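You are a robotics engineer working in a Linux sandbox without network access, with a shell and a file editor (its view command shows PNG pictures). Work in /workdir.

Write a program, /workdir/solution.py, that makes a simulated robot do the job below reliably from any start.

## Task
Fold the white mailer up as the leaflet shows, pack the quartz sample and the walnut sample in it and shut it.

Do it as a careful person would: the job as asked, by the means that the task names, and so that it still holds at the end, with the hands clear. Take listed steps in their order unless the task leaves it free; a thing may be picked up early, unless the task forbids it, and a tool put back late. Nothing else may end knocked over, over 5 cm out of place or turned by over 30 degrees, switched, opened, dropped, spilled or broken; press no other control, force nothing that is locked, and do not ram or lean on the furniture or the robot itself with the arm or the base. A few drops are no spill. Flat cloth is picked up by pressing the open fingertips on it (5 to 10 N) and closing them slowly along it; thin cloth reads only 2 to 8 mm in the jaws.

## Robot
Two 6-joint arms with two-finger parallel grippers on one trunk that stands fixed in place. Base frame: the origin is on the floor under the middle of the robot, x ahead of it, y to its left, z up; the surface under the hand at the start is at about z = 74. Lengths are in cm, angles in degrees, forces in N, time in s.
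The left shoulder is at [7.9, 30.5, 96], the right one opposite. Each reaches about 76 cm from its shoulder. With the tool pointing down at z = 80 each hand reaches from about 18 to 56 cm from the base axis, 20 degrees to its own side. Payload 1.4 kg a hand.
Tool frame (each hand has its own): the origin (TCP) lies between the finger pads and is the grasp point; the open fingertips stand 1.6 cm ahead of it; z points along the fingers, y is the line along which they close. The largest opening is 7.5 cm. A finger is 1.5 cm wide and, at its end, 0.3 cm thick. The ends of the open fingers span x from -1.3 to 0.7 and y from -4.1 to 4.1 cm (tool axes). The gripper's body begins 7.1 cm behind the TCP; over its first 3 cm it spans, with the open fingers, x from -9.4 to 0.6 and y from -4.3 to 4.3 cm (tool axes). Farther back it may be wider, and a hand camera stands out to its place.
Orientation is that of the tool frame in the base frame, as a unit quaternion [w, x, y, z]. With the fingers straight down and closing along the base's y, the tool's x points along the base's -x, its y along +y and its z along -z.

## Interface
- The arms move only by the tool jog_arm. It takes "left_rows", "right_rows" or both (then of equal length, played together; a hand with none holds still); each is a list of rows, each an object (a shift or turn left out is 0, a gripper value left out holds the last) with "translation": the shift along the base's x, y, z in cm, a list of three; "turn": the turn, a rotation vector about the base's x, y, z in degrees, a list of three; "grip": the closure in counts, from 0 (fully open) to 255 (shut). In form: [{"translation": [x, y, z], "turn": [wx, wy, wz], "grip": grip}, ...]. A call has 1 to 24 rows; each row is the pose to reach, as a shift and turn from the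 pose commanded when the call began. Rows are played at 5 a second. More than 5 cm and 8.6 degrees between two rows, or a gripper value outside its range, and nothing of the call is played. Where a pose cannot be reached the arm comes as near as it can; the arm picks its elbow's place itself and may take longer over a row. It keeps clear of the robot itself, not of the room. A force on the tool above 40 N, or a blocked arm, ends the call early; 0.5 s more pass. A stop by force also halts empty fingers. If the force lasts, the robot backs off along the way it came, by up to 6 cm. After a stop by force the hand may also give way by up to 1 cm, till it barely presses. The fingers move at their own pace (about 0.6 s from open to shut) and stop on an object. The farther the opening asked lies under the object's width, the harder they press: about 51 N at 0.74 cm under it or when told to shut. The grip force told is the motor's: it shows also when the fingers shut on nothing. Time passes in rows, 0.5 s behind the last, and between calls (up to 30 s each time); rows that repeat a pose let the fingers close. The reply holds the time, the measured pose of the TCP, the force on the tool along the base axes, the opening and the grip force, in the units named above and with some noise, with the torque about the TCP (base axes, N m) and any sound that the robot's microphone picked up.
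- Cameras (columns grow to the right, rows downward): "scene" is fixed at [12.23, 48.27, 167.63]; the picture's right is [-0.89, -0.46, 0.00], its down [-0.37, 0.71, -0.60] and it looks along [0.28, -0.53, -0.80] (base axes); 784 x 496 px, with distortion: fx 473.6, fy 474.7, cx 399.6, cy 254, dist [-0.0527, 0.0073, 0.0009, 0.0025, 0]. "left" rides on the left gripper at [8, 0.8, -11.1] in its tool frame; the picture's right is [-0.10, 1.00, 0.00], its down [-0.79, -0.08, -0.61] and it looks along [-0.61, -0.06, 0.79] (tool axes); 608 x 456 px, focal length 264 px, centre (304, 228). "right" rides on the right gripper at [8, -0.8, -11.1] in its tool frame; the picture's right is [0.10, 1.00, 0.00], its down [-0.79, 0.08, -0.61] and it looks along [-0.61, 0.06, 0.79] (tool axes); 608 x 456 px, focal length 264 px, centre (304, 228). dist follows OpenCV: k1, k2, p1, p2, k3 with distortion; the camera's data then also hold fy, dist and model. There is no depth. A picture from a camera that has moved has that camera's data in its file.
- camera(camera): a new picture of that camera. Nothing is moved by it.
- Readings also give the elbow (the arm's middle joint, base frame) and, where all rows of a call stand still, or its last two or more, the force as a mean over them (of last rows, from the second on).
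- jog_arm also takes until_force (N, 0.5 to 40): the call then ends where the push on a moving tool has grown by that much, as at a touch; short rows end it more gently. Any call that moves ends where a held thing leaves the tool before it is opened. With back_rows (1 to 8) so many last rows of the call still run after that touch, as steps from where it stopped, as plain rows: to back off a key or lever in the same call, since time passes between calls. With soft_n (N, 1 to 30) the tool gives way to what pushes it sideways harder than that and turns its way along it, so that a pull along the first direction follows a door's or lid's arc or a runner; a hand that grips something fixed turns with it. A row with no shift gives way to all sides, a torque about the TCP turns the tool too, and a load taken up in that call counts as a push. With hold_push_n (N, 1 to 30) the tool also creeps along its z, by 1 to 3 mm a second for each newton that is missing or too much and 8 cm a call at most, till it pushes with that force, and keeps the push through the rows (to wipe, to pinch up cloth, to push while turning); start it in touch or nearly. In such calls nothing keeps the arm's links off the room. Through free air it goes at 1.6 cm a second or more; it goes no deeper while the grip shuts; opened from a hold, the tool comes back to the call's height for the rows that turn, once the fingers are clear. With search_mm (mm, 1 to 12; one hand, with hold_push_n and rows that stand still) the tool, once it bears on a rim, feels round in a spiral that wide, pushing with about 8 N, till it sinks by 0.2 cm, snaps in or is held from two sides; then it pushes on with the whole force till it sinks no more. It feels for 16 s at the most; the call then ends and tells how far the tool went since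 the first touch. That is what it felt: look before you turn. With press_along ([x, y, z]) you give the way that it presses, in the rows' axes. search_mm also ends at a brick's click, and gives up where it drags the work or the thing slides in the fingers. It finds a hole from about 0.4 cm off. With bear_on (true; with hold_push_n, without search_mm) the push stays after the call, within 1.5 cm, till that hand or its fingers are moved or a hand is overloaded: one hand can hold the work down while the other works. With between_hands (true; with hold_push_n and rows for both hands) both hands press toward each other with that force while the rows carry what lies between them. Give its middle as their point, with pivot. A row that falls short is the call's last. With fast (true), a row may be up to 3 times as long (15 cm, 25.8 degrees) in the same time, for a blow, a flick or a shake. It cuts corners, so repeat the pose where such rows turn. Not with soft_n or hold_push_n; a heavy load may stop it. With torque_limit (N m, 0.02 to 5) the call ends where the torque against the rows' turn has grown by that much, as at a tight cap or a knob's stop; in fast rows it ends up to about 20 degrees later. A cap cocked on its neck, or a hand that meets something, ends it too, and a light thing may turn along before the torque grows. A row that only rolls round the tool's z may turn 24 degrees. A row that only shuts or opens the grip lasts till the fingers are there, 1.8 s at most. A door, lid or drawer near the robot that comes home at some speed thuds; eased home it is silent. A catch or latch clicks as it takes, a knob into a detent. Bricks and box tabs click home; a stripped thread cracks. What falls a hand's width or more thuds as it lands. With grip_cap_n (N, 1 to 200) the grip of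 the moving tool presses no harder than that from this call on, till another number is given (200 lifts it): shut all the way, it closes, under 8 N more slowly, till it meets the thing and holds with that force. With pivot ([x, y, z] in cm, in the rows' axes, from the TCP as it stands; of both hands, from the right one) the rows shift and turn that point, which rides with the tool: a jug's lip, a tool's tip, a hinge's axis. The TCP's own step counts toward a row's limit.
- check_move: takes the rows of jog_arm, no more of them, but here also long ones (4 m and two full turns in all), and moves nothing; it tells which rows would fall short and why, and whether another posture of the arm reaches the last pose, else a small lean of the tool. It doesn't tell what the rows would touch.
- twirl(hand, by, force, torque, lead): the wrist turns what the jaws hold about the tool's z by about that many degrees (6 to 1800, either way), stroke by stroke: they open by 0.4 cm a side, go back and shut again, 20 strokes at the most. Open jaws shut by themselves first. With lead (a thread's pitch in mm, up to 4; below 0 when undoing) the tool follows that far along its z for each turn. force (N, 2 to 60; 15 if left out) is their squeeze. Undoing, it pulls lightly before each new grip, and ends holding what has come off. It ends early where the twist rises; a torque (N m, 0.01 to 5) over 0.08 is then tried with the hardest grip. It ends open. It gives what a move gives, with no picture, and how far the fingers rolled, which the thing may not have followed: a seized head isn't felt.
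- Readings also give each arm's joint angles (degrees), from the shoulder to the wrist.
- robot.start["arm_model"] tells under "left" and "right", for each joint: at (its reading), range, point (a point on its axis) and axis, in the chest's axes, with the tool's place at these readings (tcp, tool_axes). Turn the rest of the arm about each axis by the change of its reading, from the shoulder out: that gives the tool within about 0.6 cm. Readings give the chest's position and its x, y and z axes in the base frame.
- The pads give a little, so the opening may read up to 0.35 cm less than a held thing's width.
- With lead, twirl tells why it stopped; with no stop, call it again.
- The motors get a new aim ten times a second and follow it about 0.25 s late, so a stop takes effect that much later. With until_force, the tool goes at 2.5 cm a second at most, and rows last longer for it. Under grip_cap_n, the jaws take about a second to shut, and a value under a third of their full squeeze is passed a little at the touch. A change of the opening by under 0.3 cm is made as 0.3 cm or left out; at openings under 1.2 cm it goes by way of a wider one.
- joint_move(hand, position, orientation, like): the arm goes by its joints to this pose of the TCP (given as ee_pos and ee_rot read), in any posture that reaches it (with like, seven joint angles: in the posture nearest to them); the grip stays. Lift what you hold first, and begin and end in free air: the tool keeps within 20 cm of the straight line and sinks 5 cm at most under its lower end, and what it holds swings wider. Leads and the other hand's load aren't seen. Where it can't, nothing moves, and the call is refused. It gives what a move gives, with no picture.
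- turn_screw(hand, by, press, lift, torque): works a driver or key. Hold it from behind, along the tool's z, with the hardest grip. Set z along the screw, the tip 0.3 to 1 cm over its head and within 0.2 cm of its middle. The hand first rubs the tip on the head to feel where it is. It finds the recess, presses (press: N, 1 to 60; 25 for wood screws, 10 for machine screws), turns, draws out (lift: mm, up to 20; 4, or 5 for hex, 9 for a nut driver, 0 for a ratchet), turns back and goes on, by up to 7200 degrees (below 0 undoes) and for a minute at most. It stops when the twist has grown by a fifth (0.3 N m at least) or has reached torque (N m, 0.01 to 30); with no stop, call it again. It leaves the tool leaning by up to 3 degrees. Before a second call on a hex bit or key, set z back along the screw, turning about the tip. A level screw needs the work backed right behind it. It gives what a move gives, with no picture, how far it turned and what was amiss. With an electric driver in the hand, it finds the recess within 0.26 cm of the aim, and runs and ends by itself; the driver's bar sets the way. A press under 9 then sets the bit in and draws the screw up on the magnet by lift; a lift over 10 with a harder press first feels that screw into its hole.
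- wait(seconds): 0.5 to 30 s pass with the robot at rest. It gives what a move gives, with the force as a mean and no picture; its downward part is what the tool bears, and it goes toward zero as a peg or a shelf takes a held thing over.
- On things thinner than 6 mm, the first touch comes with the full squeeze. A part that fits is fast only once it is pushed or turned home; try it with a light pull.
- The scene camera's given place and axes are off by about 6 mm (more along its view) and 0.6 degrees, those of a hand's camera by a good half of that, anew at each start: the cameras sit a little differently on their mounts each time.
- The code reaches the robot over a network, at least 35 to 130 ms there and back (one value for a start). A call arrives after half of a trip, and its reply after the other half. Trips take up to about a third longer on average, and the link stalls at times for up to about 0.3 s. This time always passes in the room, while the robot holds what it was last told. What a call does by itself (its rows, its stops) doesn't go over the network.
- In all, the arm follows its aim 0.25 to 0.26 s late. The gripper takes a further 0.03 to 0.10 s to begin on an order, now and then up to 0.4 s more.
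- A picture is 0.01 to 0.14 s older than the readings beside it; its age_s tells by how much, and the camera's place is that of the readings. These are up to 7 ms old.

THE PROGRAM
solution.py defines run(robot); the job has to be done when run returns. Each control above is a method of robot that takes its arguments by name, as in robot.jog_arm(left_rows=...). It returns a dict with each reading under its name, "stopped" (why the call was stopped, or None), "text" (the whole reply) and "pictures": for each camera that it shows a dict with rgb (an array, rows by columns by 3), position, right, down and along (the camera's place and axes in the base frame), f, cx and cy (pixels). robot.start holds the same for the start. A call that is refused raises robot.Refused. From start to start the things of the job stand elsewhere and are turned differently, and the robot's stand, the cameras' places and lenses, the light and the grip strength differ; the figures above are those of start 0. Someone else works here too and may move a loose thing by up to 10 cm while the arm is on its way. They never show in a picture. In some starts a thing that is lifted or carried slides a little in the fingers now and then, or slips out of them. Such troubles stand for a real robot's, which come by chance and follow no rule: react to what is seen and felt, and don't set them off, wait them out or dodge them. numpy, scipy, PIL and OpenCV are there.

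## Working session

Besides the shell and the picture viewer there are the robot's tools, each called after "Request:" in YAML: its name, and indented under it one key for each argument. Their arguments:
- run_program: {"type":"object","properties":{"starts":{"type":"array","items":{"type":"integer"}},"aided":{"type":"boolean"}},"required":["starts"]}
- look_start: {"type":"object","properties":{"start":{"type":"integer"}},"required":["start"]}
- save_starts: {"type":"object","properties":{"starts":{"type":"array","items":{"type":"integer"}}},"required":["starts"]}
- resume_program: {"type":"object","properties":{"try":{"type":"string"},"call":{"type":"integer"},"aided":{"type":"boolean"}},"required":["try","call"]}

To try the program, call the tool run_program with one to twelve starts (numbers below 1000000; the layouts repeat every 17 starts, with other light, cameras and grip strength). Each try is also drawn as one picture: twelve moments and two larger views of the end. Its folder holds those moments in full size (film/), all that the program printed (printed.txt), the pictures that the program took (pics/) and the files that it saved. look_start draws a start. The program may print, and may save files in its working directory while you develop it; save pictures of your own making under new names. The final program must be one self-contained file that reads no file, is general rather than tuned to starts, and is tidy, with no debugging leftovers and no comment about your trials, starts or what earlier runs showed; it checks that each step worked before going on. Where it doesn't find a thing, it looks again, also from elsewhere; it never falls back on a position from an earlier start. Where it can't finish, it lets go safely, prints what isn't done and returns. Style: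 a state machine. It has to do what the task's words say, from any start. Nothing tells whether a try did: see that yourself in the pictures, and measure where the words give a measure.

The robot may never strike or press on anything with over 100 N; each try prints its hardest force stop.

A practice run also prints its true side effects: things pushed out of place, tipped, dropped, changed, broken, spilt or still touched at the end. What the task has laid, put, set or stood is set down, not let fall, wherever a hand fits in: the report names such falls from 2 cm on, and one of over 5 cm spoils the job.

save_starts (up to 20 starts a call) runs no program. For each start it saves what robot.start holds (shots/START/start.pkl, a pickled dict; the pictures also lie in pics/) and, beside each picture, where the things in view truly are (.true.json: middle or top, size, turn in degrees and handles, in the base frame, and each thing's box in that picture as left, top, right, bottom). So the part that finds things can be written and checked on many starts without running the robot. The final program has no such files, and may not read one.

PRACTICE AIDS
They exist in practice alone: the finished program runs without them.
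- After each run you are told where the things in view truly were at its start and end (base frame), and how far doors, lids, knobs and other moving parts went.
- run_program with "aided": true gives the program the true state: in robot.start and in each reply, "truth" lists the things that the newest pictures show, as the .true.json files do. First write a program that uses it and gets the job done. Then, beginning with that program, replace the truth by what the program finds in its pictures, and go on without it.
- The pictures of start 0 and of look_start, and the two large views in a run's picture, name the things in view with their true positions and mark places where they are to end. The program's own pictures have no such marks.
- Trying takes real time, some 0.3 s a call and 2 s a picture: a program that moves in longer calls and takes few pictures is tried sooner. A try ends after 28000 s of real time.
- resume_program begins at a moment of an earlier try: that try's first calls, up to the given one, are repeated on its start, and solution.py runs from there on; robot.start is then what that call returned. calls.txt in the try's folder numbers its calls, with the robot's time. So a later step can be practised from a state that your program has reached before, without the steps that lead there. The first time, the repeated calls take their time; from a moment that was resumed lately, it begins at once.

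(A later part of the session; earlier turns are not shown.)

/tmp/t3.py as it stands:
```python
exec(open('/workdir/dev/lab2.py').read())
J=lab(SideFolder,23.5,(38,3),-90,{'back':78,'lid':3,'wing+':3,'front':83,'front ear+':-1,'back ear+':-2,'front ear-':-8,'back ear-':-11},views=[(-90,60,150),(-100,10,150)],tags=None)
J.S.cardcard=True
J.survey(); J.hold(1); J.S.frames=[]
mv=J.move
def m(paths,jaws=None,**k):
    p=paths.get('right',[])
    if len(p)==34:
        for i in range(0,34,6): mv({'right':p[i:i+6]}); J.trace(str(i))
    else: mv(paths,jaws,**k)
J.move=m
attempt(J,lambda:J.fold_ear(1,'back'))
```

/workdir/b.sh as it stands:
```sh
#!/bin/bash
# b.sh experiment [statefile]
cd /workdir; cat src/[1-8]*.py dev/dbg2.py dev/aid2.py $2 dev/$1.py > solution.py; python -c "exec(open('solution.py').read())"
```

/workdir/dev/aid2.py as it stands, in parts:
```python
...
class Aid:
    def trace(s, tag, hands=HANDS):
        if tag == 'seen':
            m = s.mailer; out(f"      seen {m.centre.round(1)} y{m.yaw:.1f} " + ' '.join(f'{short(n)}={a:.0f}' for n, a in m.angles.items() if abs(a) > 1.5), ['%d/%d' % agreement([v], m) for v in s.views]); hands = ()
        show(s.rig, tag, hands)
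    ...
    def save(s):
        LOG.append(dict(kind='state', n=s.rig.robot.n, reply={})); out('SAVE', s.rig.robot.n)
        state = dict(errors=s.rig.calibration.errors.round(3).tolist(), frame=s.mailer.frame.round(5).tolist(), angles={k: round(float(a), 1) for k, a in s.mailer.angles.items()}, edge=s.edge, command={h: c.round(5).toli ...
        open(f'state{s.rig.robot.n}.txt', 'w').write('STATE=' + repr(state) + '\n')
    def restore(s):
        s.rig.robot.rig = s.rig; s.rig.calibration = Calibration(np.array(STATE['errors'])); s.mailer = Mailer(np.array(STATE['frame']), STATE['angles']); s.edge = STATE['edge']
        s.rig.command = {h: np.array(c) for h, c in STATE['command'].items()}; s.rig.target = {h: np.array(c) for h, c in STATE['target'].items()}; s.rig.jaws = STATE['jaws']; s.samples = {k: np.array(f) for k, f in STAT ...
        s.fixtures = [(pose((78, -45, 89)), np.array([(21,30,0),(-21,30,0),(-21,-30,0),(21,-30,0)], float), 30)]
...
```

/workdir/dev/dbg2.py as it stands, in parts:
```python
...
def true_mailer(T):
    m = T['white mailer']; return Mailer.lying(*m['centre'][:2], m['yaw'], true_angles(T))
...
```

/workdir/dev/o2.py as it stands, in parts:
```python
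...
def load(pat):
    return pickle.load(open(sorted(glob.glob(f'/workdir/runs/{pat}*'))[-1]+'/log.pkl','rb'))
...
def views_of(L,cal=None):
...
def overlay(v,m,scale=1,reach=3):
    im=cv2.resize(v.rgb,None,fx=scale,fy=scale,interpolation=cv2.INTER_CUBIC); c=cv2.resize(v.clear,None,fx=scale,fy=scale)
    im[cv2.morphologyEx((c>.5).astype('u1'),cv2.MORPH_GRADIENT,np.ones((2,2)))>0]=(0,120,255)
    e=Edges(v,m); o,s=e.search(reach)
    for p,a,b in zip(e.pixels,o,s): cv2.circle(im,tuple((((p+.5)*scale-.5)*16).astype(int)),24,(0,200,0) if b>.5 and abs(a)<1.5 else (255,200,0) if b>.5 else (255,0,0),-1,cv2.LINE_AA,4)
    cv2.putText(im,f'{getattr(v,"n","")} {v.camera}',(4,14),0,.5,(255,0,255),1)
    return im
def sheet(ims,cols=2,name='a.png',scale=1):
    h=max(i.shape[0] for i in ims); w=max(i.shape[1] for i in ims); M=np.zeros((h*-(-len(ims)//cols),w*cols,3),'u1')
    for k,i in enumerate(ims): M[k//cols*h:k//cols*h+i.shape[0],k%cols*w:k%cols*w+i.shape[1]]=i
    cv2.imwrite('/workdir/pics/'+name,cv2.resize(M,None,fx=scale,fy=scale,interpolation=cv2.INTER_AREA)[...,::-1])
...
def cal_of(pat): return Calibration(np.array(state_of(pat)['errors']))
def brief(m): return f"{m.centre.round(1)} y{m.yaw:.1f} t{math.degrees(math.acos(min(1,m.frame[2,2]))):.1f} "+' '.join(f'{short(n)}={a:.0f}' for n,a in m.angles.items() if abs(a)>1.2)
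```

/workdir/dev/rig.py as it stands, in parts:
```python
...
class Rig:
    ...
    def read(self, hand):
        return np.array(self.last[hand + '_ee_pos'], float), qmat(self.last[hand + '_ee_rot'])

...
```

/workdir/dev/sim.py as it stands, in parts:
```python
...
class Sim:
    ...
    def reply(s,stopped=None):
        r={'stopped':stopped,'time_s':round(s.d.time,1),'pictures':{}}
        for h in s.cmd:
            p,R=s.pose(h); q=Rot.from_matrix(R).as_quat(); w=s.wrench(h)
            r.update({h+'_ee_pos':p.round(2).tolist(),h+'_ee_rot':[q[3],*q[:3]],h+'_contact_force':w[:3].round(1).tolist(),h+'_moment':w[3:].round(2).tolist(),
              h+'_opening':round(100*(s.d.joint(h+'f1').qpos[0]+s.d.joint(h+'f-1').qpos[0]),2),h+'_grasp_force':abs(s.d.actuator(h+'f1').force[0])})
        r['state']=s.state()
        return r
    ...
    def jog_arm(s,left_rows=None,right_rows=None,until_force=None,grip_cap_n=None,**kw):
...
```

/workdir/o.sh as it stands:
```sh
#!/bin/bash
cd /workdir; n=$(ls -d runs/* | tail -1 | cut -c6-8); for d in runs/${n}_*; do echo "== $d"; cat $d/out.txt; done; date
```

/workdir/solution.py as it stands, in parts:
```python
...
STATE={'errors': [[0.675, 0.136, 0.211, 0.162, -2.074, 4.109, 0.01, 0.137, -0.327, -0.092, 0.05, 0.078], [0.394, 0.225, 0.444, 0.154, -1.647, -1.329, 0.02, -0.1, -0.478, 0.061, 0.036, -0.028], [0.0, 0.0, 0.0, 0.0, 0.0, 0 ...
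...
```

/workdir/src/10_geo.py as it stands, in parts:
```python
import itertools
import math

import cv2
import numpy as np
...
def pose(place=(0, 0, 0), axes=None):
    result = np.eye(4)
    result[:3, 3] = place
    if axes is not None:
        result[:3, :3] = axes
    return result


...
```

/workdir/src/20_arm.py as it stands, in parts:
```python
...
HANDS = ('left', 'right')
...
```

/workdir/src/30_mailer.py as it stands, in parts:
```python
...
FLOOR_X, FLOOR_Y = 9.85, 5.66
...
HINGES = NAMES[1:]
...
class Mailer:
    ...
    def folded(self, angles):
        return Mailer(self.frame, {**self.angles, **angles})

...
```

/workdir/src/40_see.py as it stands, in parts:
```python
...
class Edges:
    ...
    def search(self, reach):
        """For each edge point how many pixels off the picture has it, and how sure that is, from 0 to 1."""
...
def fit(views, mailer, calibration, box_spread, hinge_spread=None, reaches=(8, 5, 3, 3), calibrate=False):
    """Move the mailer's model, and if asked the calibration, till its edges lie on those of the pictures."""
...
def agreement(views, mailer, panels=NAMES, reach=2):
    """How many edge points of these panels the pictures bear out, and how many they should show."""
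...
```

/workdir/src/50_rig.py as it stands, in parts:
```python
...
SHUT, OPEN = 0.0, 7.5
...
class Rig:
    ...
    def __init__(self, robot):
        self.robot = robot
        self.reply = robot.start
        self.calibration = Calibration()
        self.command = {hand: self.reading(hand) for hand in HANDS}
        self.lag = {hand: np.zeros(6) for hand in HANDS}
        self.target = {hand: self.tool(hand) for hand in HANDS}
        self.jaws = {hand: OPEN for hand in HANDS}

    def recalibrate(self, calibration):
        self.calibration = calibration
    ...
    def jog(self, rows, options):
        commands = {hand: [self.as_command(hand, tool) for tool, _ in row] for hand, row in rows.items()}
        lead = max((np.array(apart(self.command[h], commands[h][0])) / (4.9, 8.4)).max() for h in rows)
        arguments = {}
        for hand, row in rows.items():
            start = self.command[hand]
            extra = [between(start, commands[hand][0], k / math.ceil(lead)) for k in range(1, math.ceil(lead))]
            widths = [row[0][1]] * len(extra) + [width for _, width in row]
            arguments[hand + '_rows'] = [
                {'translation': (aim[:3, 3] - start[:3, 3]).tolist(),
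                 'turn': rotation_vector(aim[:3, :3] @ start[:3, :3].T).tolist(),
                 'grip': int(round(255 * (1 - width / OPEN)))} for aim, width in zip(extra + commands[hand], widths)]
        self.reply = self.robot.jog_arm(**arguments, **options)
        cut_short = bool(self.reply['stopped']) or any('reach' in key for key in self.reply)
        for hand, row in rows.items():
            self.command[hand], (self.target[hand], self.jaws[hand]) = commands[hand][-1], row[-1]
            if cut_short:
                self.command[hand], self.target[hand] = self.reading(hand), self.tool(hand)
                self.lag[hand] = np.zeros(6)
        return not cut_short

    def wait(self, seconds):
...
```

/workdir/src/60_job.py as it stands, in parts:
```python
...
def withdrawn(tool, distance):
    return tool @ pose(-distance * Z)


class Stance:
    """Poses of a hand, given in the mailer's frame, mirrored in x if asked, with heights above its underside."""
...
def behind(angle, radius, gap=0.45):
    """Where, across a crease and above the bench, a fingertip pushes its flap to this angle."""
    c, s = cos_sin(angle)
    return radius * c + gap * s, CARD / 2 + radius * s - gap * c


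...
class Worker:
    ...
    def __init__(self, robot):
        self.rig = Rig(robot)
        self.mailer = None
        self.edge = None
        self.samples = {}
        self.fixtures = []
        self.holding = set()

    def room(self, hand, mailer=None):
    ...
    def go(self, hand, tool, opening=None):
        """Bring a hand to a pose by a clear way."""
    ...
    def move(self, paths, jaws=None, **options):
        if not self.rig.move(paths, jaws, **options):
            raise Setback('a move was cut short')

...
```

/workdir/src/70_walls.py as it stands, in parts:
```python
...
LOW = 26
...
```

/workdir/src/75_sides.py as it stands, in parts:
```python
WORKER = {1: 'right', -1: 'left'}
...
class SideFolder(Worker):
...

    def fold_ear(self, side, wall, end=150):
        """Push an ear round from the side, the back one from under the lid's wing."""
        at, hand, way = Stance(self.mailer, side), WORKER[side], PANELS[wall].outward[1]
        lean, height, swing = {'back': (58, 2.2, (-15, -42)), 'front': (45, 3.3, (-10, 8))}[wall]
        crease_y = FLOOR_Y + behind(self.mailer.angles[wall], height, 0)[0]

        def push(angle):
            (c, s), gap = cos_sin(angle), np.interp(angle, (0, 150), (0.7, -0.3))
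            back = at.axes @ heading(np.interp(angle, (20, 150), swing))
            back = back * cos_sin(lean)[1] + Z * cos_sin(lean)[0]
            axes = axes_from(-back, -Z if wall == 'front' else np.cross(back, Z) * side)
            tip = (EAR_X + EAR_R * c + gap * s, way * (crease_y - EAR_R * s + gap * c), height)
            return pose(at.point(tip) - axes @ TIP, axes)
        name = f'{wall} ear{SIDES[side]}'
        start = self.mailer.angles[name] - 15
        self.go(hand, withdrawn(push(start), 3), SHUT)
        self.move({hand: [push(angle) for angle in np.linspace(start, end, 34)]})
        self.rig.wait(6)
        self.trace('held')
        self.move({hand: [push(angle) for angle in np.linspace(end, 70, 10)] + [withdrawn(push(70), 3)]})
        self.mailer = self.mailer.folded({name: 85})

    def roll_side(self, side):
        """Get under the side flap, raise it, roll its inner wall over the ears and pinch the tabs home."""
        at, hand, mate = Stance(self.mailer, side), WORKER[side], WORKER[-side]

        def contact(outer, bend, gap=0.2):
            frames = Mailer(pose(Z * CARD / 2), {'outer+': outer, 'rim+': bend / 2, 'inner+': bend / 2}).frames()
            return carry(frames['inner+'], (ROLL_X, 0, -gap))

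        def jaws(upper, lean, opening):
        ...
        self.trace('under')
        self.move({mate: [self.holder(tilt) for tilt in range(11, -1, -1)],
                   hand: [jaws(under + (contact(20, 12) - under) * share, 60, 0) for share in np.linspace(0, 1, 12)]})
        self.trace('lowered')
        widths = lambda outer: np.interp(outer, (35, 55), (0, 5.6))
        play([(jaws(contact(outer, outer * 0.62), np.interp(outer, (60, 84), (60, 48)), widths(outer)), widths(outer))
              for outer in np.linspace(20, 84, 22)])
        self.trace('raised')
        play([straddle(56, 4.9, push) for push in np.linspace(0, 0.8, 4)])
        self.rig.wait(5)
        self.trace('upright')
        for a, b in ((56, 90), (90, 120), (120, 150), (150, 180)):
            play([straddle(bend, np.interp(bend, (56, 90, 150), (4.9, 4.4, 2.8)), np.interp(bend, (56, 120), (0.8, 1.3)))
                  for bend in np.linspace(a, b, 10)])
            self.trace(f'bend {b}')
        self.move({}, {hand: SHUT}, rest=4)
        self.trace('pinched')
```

```bash
cd /workdir; python - <<'E'
s=open('src/75_sides.py').read()
s=s.replace("{'back': (58, 2.2, (-15, -42))","{'back': (58, 2.6, (-8, -42))")
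s=s.replace("start = self.mailer.angles[name] - 15\n        self.go(hand, withdrawn(push(start), 3), SHUT)","start = self.mailer.angles[name] - 30\n        self.go(hand, push(start), SHUT)")
open('src/75_sides.py','w').write(s)
E
sed -i "s/attempt(J,lambda:J.fold_ear(1,'back'))/attempt(J,lambda:J.fold_ear(1,'back'),lambda:J.fold_ear(1,'front'),J.survey,lambda:J.roll_side(1))/" /tmp/t3.py; python /tmp/t3.py
```

```text
seen: c[38.   3.  74.2] y-90 t0 front=83 back=77 lid=3 w+=3 fe-=-3 be-=-4 | 
0: c[38.4  2.9 74.2] y-90 t0 front=88 back=79 lid=3 be+=6 w+=3 | l.f+0/front=22 l.f-0/front=26 l.f+1/front=12 r.f+0/be+=1
6: c[38.4  2.9 74.2] y-90 t0 front=88 back=83 lid=3 be+=30 w+=3 | l.f+0/front=18 l.f+1/front=11 l.f-0/front=26 r.f+0/be+=1 r.f-0/be+=3
12: c[38.4  2.9 74.2] y-90 t0 front=88 back=86 lid=3 be+=64 w+=3 | l.f+0/front=19 l.f+1/front=11 l.f-0/front=26 r.f-0/be+=3
18: c[38.4  2.9 74.2] y-90 t0 front=88 back=87 lid=3 be+=99 w+=3 | l.f+0/front=18 l.f+1/front=11 l.f-0/front=26 r.f-0/be+=4
24: c[38.4  2.9 74.2] y-90 t0 front=88 back=83 lid=3 be+=136 w+=3 | l.f+0/front=19 l.f+1/front=11 l.f-0/front=26 r.f-0/be+=7
30: c[38.5  3.  74.2] y-89 t0 front=88 back=74 lid=3 be+=155 w+=3 | l.f+0/front=22 l.f+1/front=17 l.f-0/front=26 r.f-0/be+=15
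held: c[38.5  3.  74.2] y-89 t0 front=88 back=76 lid=3 be+=153 w+=3 | l.f+0/front=22 l.f+1/front=16 l.f-0/front=25 r.f-0/be+=7
0: c[38.5  2.9 74.2] y-89 t0 front=88 back=77 lid=3 be+=89 w+=3 | l.f+0/front=23 l.f+1/front=15 l.f-0/front=25 r.f-0/be+=5
6: c[38.5  2.9 74.2] y-89 t0 front=88 back=77 lid=3 fe+=21 be+=89 w+=3 | l.f+0/front=24 l.f+1/front=16 l.f-0/front=25 r.f-0/fe+=3
12: c[38.5  2.9 74.2] y-89 t0 front=88 back=77 lid=3 fe+=61 be+=89 w+=3 | l.f+0/front=21 l.f+1/front=16 l.f-0/front=25 r.f-0/fe+=4
18: c[38.5  2.9 74.2] y-89 t0 front=88 back=77 lid=3 fe+=99 be+=89 w+=3 | l.f+0/front=20 l.f+1/front=16 l.f-0/front=25 r.f-0/fe+=6 r.f+0/fe+=6
24: c[38.5  3.  74.2] y-89 t0 front=88 back=77 lid=3 fe+=138 be+=89 w+=3 | l.f+0/front=24 l.f+1/front=16 l.f-0/front=25 r.f+0/fe+=16
30: c[38.5  3.  74.2] y-89 t0 front=88 back=77 lid=3 fe+=157 be+=89 w+=3 | l.f+0/front=26 l.f+1/front=14 l.f-0/front=26 r.f+0/fe+=15 l.f-1/front=1
held: c[38.4  2.9 74.2] y-90 t0 front=87 back=77 lid=3 fe+=158 be+=89 w+=3 | l.f+0/front=26 l.f-0/front=26 l.f-1/front=9 r.f+0/fe+=6 l.f+1/front=7
seen: c[38.4  2.9 74.2] y-90 t0 front=87 back=77 lid=3 fe+=92 be+=89 w+=3 | l.f+0/front=25 l.f+1/front=11 l.f-0/front=26 r.f+0/fe+=4 r.f-0/fe+=2
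tilted: c[38.2  3.5 76.3] y-90 t8 front=88 back=78 lid=3 fe+=92 be+=90 w+=3 r-=6 | l.f+0/front=25 l.f+1/front=13 l.f-0/front=27 be-/o-=12
under: c[38.2  3.5 76.2] y-90 t8 front=88 back=78 lid=3 fe+=92 be+=90 w+=3 r-=6 | l.f+0/front=21 l.f+1/front=17 l.f-0/front=26 be-/o-=8
lowered: c[38.2  2.8 74.2] y-90 t0 front=88 back=77 lid=3 fe+=92 be+=89 o+=17 r+=12 i+=11 w+=3 | l.f+0/front=25 l.f+1/front=19 l.f-0/front=26 be-/o-=4 r.f+0/i+=2
raised: c[38.2  2.8 74.2] y-90 t0 front=88 back=77 lid=3 fe+=92 be+=89 o+=81 r+=34 i+=28 w+=3 | l.f+0/front=19 l.f+1/front=17 l.f-0/front=26 r.f+0/i+=2 r.f-0/i+=3
upright: c[38.4  3.2 74.2] y-89 t0 front=88 back=78 lid=3 fe+=92 be+=92 o+=91 r+=31 i+=28 w+=3 | l.f+0/front=25 l.f+1/front=14 l.f-0/front=27 r.f+0/i+=4 r.f-0/o+=21 be+/r+=1 fe+/o+=12
bend 90: c[38.4  3.2 74.2] y-89 t0 front=88 back=78 lid=3 fe+=92 be+=94 o+=91 r+=49 i+=42 w+=3 | l.f+0/front=25 l.f+1/front=6 l.f-0/front=26 r.f+0/i+=6 r.f-0/o+=17 fe+/o+=11 be+/r+=3
bend 120: c[38.4  3.2 74.2] y-89 t0 front=88 back=79 lid=3 fe+=92 be+=96 o+=91 r+=60 i+=57 w+=3 | l.f+0/front=25 l.f-0/front=26 r.f+0/i+=7 r.f-0/o+=17 fe+/o+=7 be+/r+=4 l.f+1/front=13 be+/i+=5
bend 150: c[38.4  3.2 74.2] y-89 t0 front=88 back=80 lid=3 fe+=92 be+=93 o+=90 r+=55 i+=87 w+=3 | l.f+0/front=26 l.f+1/front=14 l.f-0/front=26 r.f+0/i+=10 r.f-0/o+=20 fe+/o+=4 be+/r+=46 be+/i+=45
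bend 180: c[38.4  3.2 74.2] y-89 t0 front=88 back=82 lid=3 fe+=92 be+=91 o+=91 r+=57 i+=111 w+=3 | l.f+0/front=26 l.f+1/front=14 l.f-0/front=26 r.f+0/i+=23 r.f-0/o+=27 be+/r+=290 be+/i+=182 be+/o+=6 fe+/i+=4 r.f-1/o+=15 fe+/o+=6
pinched: c[38.4  3.2 74.2] y-89 t0 front=88 back=84 lid=3 fe+=90 be+=90 o+=90 r+=67 i+=113 w+=3 | l.f+0/front=26 l.f+1/front=14 l.f-0/front=26 r.f+0/i+=26 r.f-0/o+=19 r.f-1/o+=19 fe+/o+=6 be+/r+=236 be+/i+=118 fe+/i+=20
```

```bash
cd /workdir; ./b.sh c7 runs/031_start16/state33.txt
```

```text
(no output)
```

Request:
resume_program:
  try: "031_start16"
  call: 202
  aided: true

```text
start 16: the program ran to its end; ended at 565 s after 60 calls; force stops 0; side effects: sample mailer front is still touched; sample mailer right side is still touched; sample mailer right inner is still touched; picture: runs/033_start16/film.png
truly, at the start (base frame, cm): white mailer middle [49.9, -3.8, 74.1], turned 6.0 degrees; quartz sample middle [33.2, 24.8, 74.9], turned -59.0 degrees; white mailer inside top [49.9, -3.4, 74.3], turned 6.0 degrees; walnut sample middle [42.0, -31.1, 74.9], turned 116.0 degrees; white mailer tuck flap middle [47.1, 21.8, 74.1], turned to -0.0 degrees (shut 90.0, open 0.0); white mailer left lid wing middle [37.0, 12.4, 74.1], turned to 0.0 degrees (shut 90.0, open 0.0); white mailer lid middle [48.0, 13.6, 74.1], turned to -0.0 degrees (shut 90.0, open 0.0)
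truly, at the end (base frame, cm): white mailer middle [37.7, 4.2, 74.1], turned -88.0 degrees; quartz sample middle [32.6, 50.1, 74.9], turned 0.0 degrees; white mailer inside top [38.1, 4.2, 74.3], turned -88.0 degrees; walnut sample middle [33.4, -49.3, 74.9], turned 180.0 degrees; white mailer right wall top middle [38.0, -5.2, 80.7], turned to 55.0 degrees (shut 90.0, open 0.0); white mailer right inner wall middle [37.9, -2.1, 79.6], turned to 57.9 degrees (shut 90.0, open 0.0); white mailer right outer wall middle [38.0, -5.6, 77.3], turned to 90.7 degrees (shut 90.0, open 0.0); white mailer front wall middle [31.9, 4.0, 77.3], turned to 87.7 degrees (shut 90.0, open 0.0); white mailer right front ear middle [34.6, -4.9, 77.3], turned to 101.4 degrees (shut 90.0, open 0.0); white mailer right back ear middle [42.1, -4.8, 77.7], turned to 97.6 degrees (shut 90.0, open 0.0); white mailer left front ear middle [31.2, 16.0, 77.1], turned to -8.3 degrees (shut 90.0, open 0.0); white mailer right lid wing middle [47.0, -6.5, 85.5], turned to 1.3 degrees (shut 90.0, open 0.0); white mailer back wall middle [44.2, 4.4, 77.2], turned to 73.6 degrees (shut 90.0, open 0.0); white mailer left outer wall middle [37.3, 17.2, 74.2], turned to 0.7 degrees (shut 90.0, open 0.0); white mailer lid middle [46.7, 4.5, 85.5], turned to -0.3 degrees (shut 90.0, open 0.0); white mailer left wall top middle [37.1, 20.7, 74.2], turned to 1.3 degrees (shut 90.0, open 0.0)
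truly, parts that move: white mailer tuck flap turns from 90 (shut) to 0 (open) degrees: -0 at the start, -0 to 0.1 on the way, 0.1 at the end; white mailer left lid wing turns from 90 (shut) to 0 (open) degrees: 0 at the start, 0 to 0.3 on the way, 0.3 at the end; white mailer lid turns from 90 (shut) to 0 (open) degrees: -0 at the start, -0.3 to -0 on the way, -0.3 at the end; white mailer right lid wing turns from 90 (shut) to 0 (open) degrees: 1.3 at the start, 1.3 to 1.3 on the way, 1.3 at the end; white mailer back wall turns from 90 (shut) to 0 (open) degrees: 86.5 at the start, 73.1 to 89 on the way, 73.6 at the end; white mailer front wall turns from 90 (shut) to 0 (open) degrees: 85.7 at the start, 80.4 to 89.1 on the way, 87.7 at the end; white mailer left back ear turns from 90 (shut) to 0 (open) degrees: -10.9 at the start, -10.9 to -9.2 on the way, -9.2 at the end; white mailer right back ear turns from 90 (shut) to 0 (open) degrees: -10.9 at the start, -10.9 to 153.8 on the way, 97.6 at the end
```

```bash
cd /workdir; ./o.sh
```

```text
== runs/033_start16
      seen [38.1 4.5 74.2] y-100.1 front=82 back=79 lid=3 be+=-2 w+=3 be-=-2 ['54/79', '84/104', '98/142']
[15 t=456] seen: [38.3, 4.6, 74.1] y-100.0 t0 back=81? front=84 be-=-11 be+=-11 fe+=-8 fe-=-8
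      seen [37.1 3.9 74.2] y-90.0 front=80 back=78 lid=3 be+=-2 w+=3 be-=-2 ['54/78', '82/108', '104/151']
[26 t=474] seen: [37.3, 4.1, 74.2] y-90.0 t0 back=81? front=82 be-=-11 be+=-11 fe+=-8 fe-=-8
SAVE 26
[31 t=483] holding: [37.4, 4.1, 74.2] y-90.0 t0 back=80 front=88 be-=-11 be+=-11? fe+=-8 fe-=-8 | l s[-0 0 -0.3] F[-3 2 15] o0.23 | r s[0.1 -0 0.2] F[1 0 -0] o0.0
[36 t=504] held: [37.4, 4.1, 74.2] y-90.0 t0 back=73 front=88 be-=-11? be+=153 fe+=-8 fe-=-8 | l s[-0 0.1 -0.3] F[-3 3 11] o0.23 | r s[0.3 -0 0.1] F[-0 0 2] o0.0
[42 t=528] held: [37.5, 4.1, 74.2] y-90.0 t0 back=73 front=88 be-=-11 be+=90 fe+=162 fe-=-8 | l s[-0.1 0.1 -0.3] F[-2 3 10] o0.23 | r s[-0.3 0.1 0.1] F[3 0 -1] o0.0
      seen [37.4 4.1 74.2] y-89.9 front=82 back=77 lid=3 fe+=92 be+=89 w+=3 be-=-2 ['9/26', '74/133', '77/133']
[47 t=534] seen: [37.5, 4.1, 74.2] y-90.0 t0 back=73 front=88 be-=-11 be+=90 fe+=96 fe-=-8
SAVE 47
[50 t=544] tilted: [37.4, 4.5, 76.0] y-90.0 t9 back=73 front=89 be-=-10 be+=90 fe+=96 fe-=-8 o-=7 | l s[-0.1 -0.1 0] F[1 -1 4] o0.23 | r s[-0 -0 -0.1] F[-1 0 2] o0.0
[51 t=545] under: [37.4, 4.5, 76.0] y-90.0 t9 back=73 front=89 be-=-10 be+=90 fe+=96 fe-=-8 o-=7 | l s[-0.1 -0.1 0] F[1 -2 3] o0.23 | r s[0.1 -0.1 -0.1] F[0 -1 3] o0.0
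[52 t=548] lowered: [37.5, 3.9, 74.1] y-90.0 t0 back=73 front=88 be-=-9 be+=90 fe+=96 fe-=-8 o+=22 r+=9 i+=8 | l s[-0.1 0.3 -0.3] F[-2 4 5] o0.23 | r s[-0.1 0 0.1] F[0 -2 -2] o0.0
[53 t=553] raised: [37.5, 3.9, 74.1] y-90.0 t0 back=73 front=88 be-=-9? be+=92 fe+=96 fe-=-8 o+=91 r+=27 i+=13 | l s[-0.1 0.3 -0.3] F[-2 3 4] o0.23 | r s[-0.1 0.2 0.2] F[-0 -3 -2] o5.54
[55 t=560] upright: [37.6, 4.1, 74.1] y-89.0 t0 back=73 front=88 be-=-9? be+=96 fe+=110 fe-=-8 o+=91 r+=43 i+=12 | l s[-0.1 0.2 -0.3] F[-1 4 8] o0.23 | r s[-0.5 0.6 0.3] F[-1 -9 5] o5.61
[56 t=563] bend 90: [37.7, 4.2, 74.1] y-88.0 t0 back=74 front=88 be-=-9? be+=102 fe+=112 fe-=-8 o+=91 r+=65 i+=21 | l s[-0.1 0.2 -0.3] F[-1 4 8] o0.23 | r s[-0.6 0.7 0.1] F[-1 -7 4] o5.31
   ! 57 stopped in row 8 (right hand): the held thing left the tool; the commanded pose is now the measured one {'stopped in row 8 (right hand)': 'the held thing left the tool; the commanded pose is now the measured one'}
FAIL Setback('a move was cut short') ['roll_side:1326', 'play:1308', 'move:860']
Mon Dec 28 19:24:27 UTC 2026
```

```bash
cd /workdir; cat > /tmp/last.py <<'E'
exec(open('/workdir/dev/o2.py').read())
L=load(sys.argv[1]); P=[e['reply']['pictures'][e['args']['camera']]['rgb'] for e in L if e['kind']=='camera']
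idx=[int(a) for a in sys.argv[2:]] or [-3,-2,-1]
sheet([P[i] if P[i].shape[1]<700 else P[i][20:476,100:708] for i in idx],min(3,len(idx)) if len(idx)!=4 else 2,scale=0.8 if len(idx) in(3,5,6) else 1)
E
python /tmp/last.py 033
```

```text
(no output)
```

View /workdir/pics/a.png

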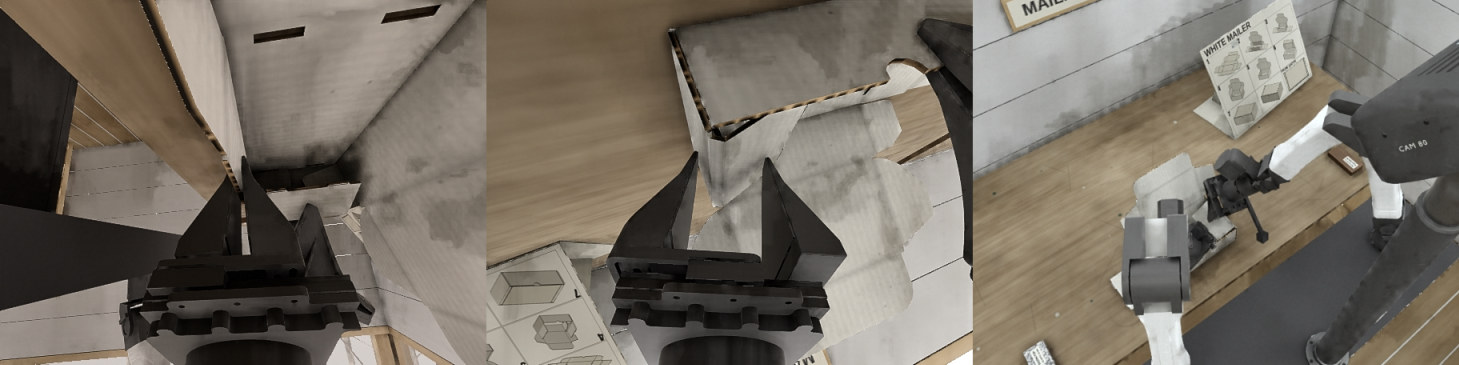

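```bash
cd /workdir
python - <<'E'
s=open('src/50_rig.py').read()
s=s.replace('''        self.reply = self.robot.jog_arm(**arguments, **options)
        cut_short = bool(self.reply['stopped']) or any('reach' in key for key in self.reply)
''','''        self.reply = self.robot.jog_arm(**arguments, **options)
        cut_short = bool(self.reply['stopped']) or any('reach' in key for key in self.reply)
        brushed = re.search(r'row (\\d+) \\((\\w+) hand\\): the held thing left', self.reply['stopped'] or '')
''')
s=s.replace('''        return not cut_short
''','''        if brushed and brushed[2] not in self.holding:
            done = max(0, int(brushed[1]) - 1 - len(extra))
            return self.jog({hand: row[done:] for hand, row in rows.items()}, options)
        return not cut_short
''')
s=s.replace("        self.jaws = {hand: OPEN for hand in HANDS}\n","        self.jaws = {hand: OPEN for hand in HANDS}\n        self.holding = set()\n")
open('src/50_rig.py','w').write(s)
s=open('src/10_geo.py').read().replace("import math\n","import math\nimport re\n"); open('src/10_geo.py','w').write(s)
s=open('src/60_job.py').read().replace("        self.holding = set()\n","        self.holding = self.rig.holding\n"); open('src/60_job.py','w').write(s)
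s=open('src/75_sides.py').read()
s=s.replace('''    def roll_side(''','''    def stand_back_wall(self, side):
        """Nudge the back wall upright from behind, so that its ears lie low enough for the rims."""
        at, hand = Stance(self.mailer, side), WORKER[side]

        def push(angle):
            y, z = behind(angle, 5.0, 0.15)
            return at.hand((8.0, FLOOR_Y + y, z), (45, 12), -90) @ pose(-0.6 * X)
        self.go(hand, push(60), SHUT)
        self.move({hand: [push(angle) for angle in np.linspace(60, 91, 10)]}, rest=3)
        self.trace('nudged')
        self.move({hand: [push(angle) for angle in np.linspace(91, 65, 8)]})
        self.mailer = self.mailer.folded({'back': 87})

    def roll_side(''')
s=s.replace("np.linspace(0, 0.8, 4)","np.linspace(0, 0.3, 3)").replace("(56, 120), (0.8, 1.3))","(56, 120), (0.3, 0.7))")
s=s.replace("def fold_ear(self, side, wall, end=150):","def fold_ear(self, side, wall):").replace("lean, height, swing = {'back': (58, 2.6, (-8, -42)), 'front': (45, 3.3, (-10, 8))}[wall]","lean, height, swing, end = {'back': (58, 2.6, (-8, -42), 146), 'front': (45, 3.3, (-10, 8), 138)}[wall]")
open('src/75_sides.py','w').write(s)
s=open('dev/aid2.py').read()
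s=s.replace("jaws={h: float(j)","holding=list(s.holding), jaws={h: float(j)").replace("s.edge = STATE['edge']\n","s.edge = STATE['edge']; s.holding.update(STATE.get('holding', ()))\n")
open('dev/aid2.py','w').write(s)
E
cat > /tmp/t2.py <<'E'
exec(open('/workdir/dev/o2.py').read())
for r in ('031','033'):
  L=load(r); V=views_of(L,cal_of(r))
  for k in range(0,len(V)-2,3):
    T=V[k+2].truth; tm=true_mailer(T); ws=V[k:k+3]
    g=tm.folded({'lid':0,'wing+':0,'wing-':0}); g=g.folded({'back':g.angles['back']+4})
    f,_=fit(ws,g,cal_of(r),np.array([1,1,0,0,0,3.]),{'front':8,'back':8,**{n:2 for n in HINGES if 'ear' in n}},(16,10,6,4,3,2))
    print(brief(tm),'\n   ',brief(f),['%d/%d'%agreement([v],f) for v in ws])
    if r=='033' and k==3: sheet([overlay(v,f) for v in ws],2)
E
python /tmp/t2.py
```

```text
[41.5 10.2 74.2] y-180.0 t0.0 front=23 back=86 be+=-11 w+=1 be-=-11 
    [41.4 10.2 74.2] y-180.0 t0.0 front=23 back=86 be+=-12 be-=-12 ['15/35', '123/126', '178/191']
[41.4 9.9 74.2] y180.0 t0.0 front=60 back=84 be+=-11 w+=1 be-=-11 
    [41.2 9.7 74.2] y179.7 t0.0 front=60 back=84 be+=-12 be-=-11 ['157/165', '121/135', '110/130']
[41.4 9.9 74.2] y180.0 t0.0 front=86 back=86 fe+=-8 be+=-11 w+=1 fe-=-8 be-=-11 
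    [41.1 9.8 74.2] y179.9 t0.0 front=86 back=87 fe+=-8 be+=-11 fe-=-9 be-=-11 ['220/231', '122/129', '114/131']
[38.3 4.6 74.2] y-100.0 t0.0 front=84 back=81 fe+=-8 be+=-11 w+=1 fe-=-8 be-=-11 
    [38.1 4.5 74.2] y-100.2 t0.0 front=84 back=81 fe+=-8 be+=-11 fe-=-8 be-=-11 ['71/91', '109/121', '105/148']
[37.3 4.1 74.2] y-90.0 t0.0 front=82 back=81 fe+=-8 be+=-11 w+=1 fe-=-8 be-=-11 
    [37.1 4 74.2] y-90.1 t0.0 front=82 back=80 fe+=-8 be+=-11 fe-=-8 be-=-11 ['73/89', '130/141', '110/156']
[37.5 4.1 74.2] y-90.0 t0.0 front=88 back=73 fe+=96 be+=90 w+=1 fe-=-8 be-=-11 
    [37.3 3.9 74.2] y-89.6 t0.0 front=88 back=73 fe+=95 be+=90 fe-=-8 be-=-11 ['7/26', '129/148', '111/135']
[37.7 4.2 74.2] y-88.0 t0.0 front=88 back=74 fe+=102 be+=98 w+=1 o+=91 r+=56 i+=56 fe-=-8 be-=-9 r-=1 
    [37.3 4.3 74.2] y-88.2 t0.0 front=87 back=74 fe+=102 be+=98 o+=91 r+=56 i+=56 fe-=-8 be-=-9 r-=1 ['13/26', '74/108', '101/116']
```

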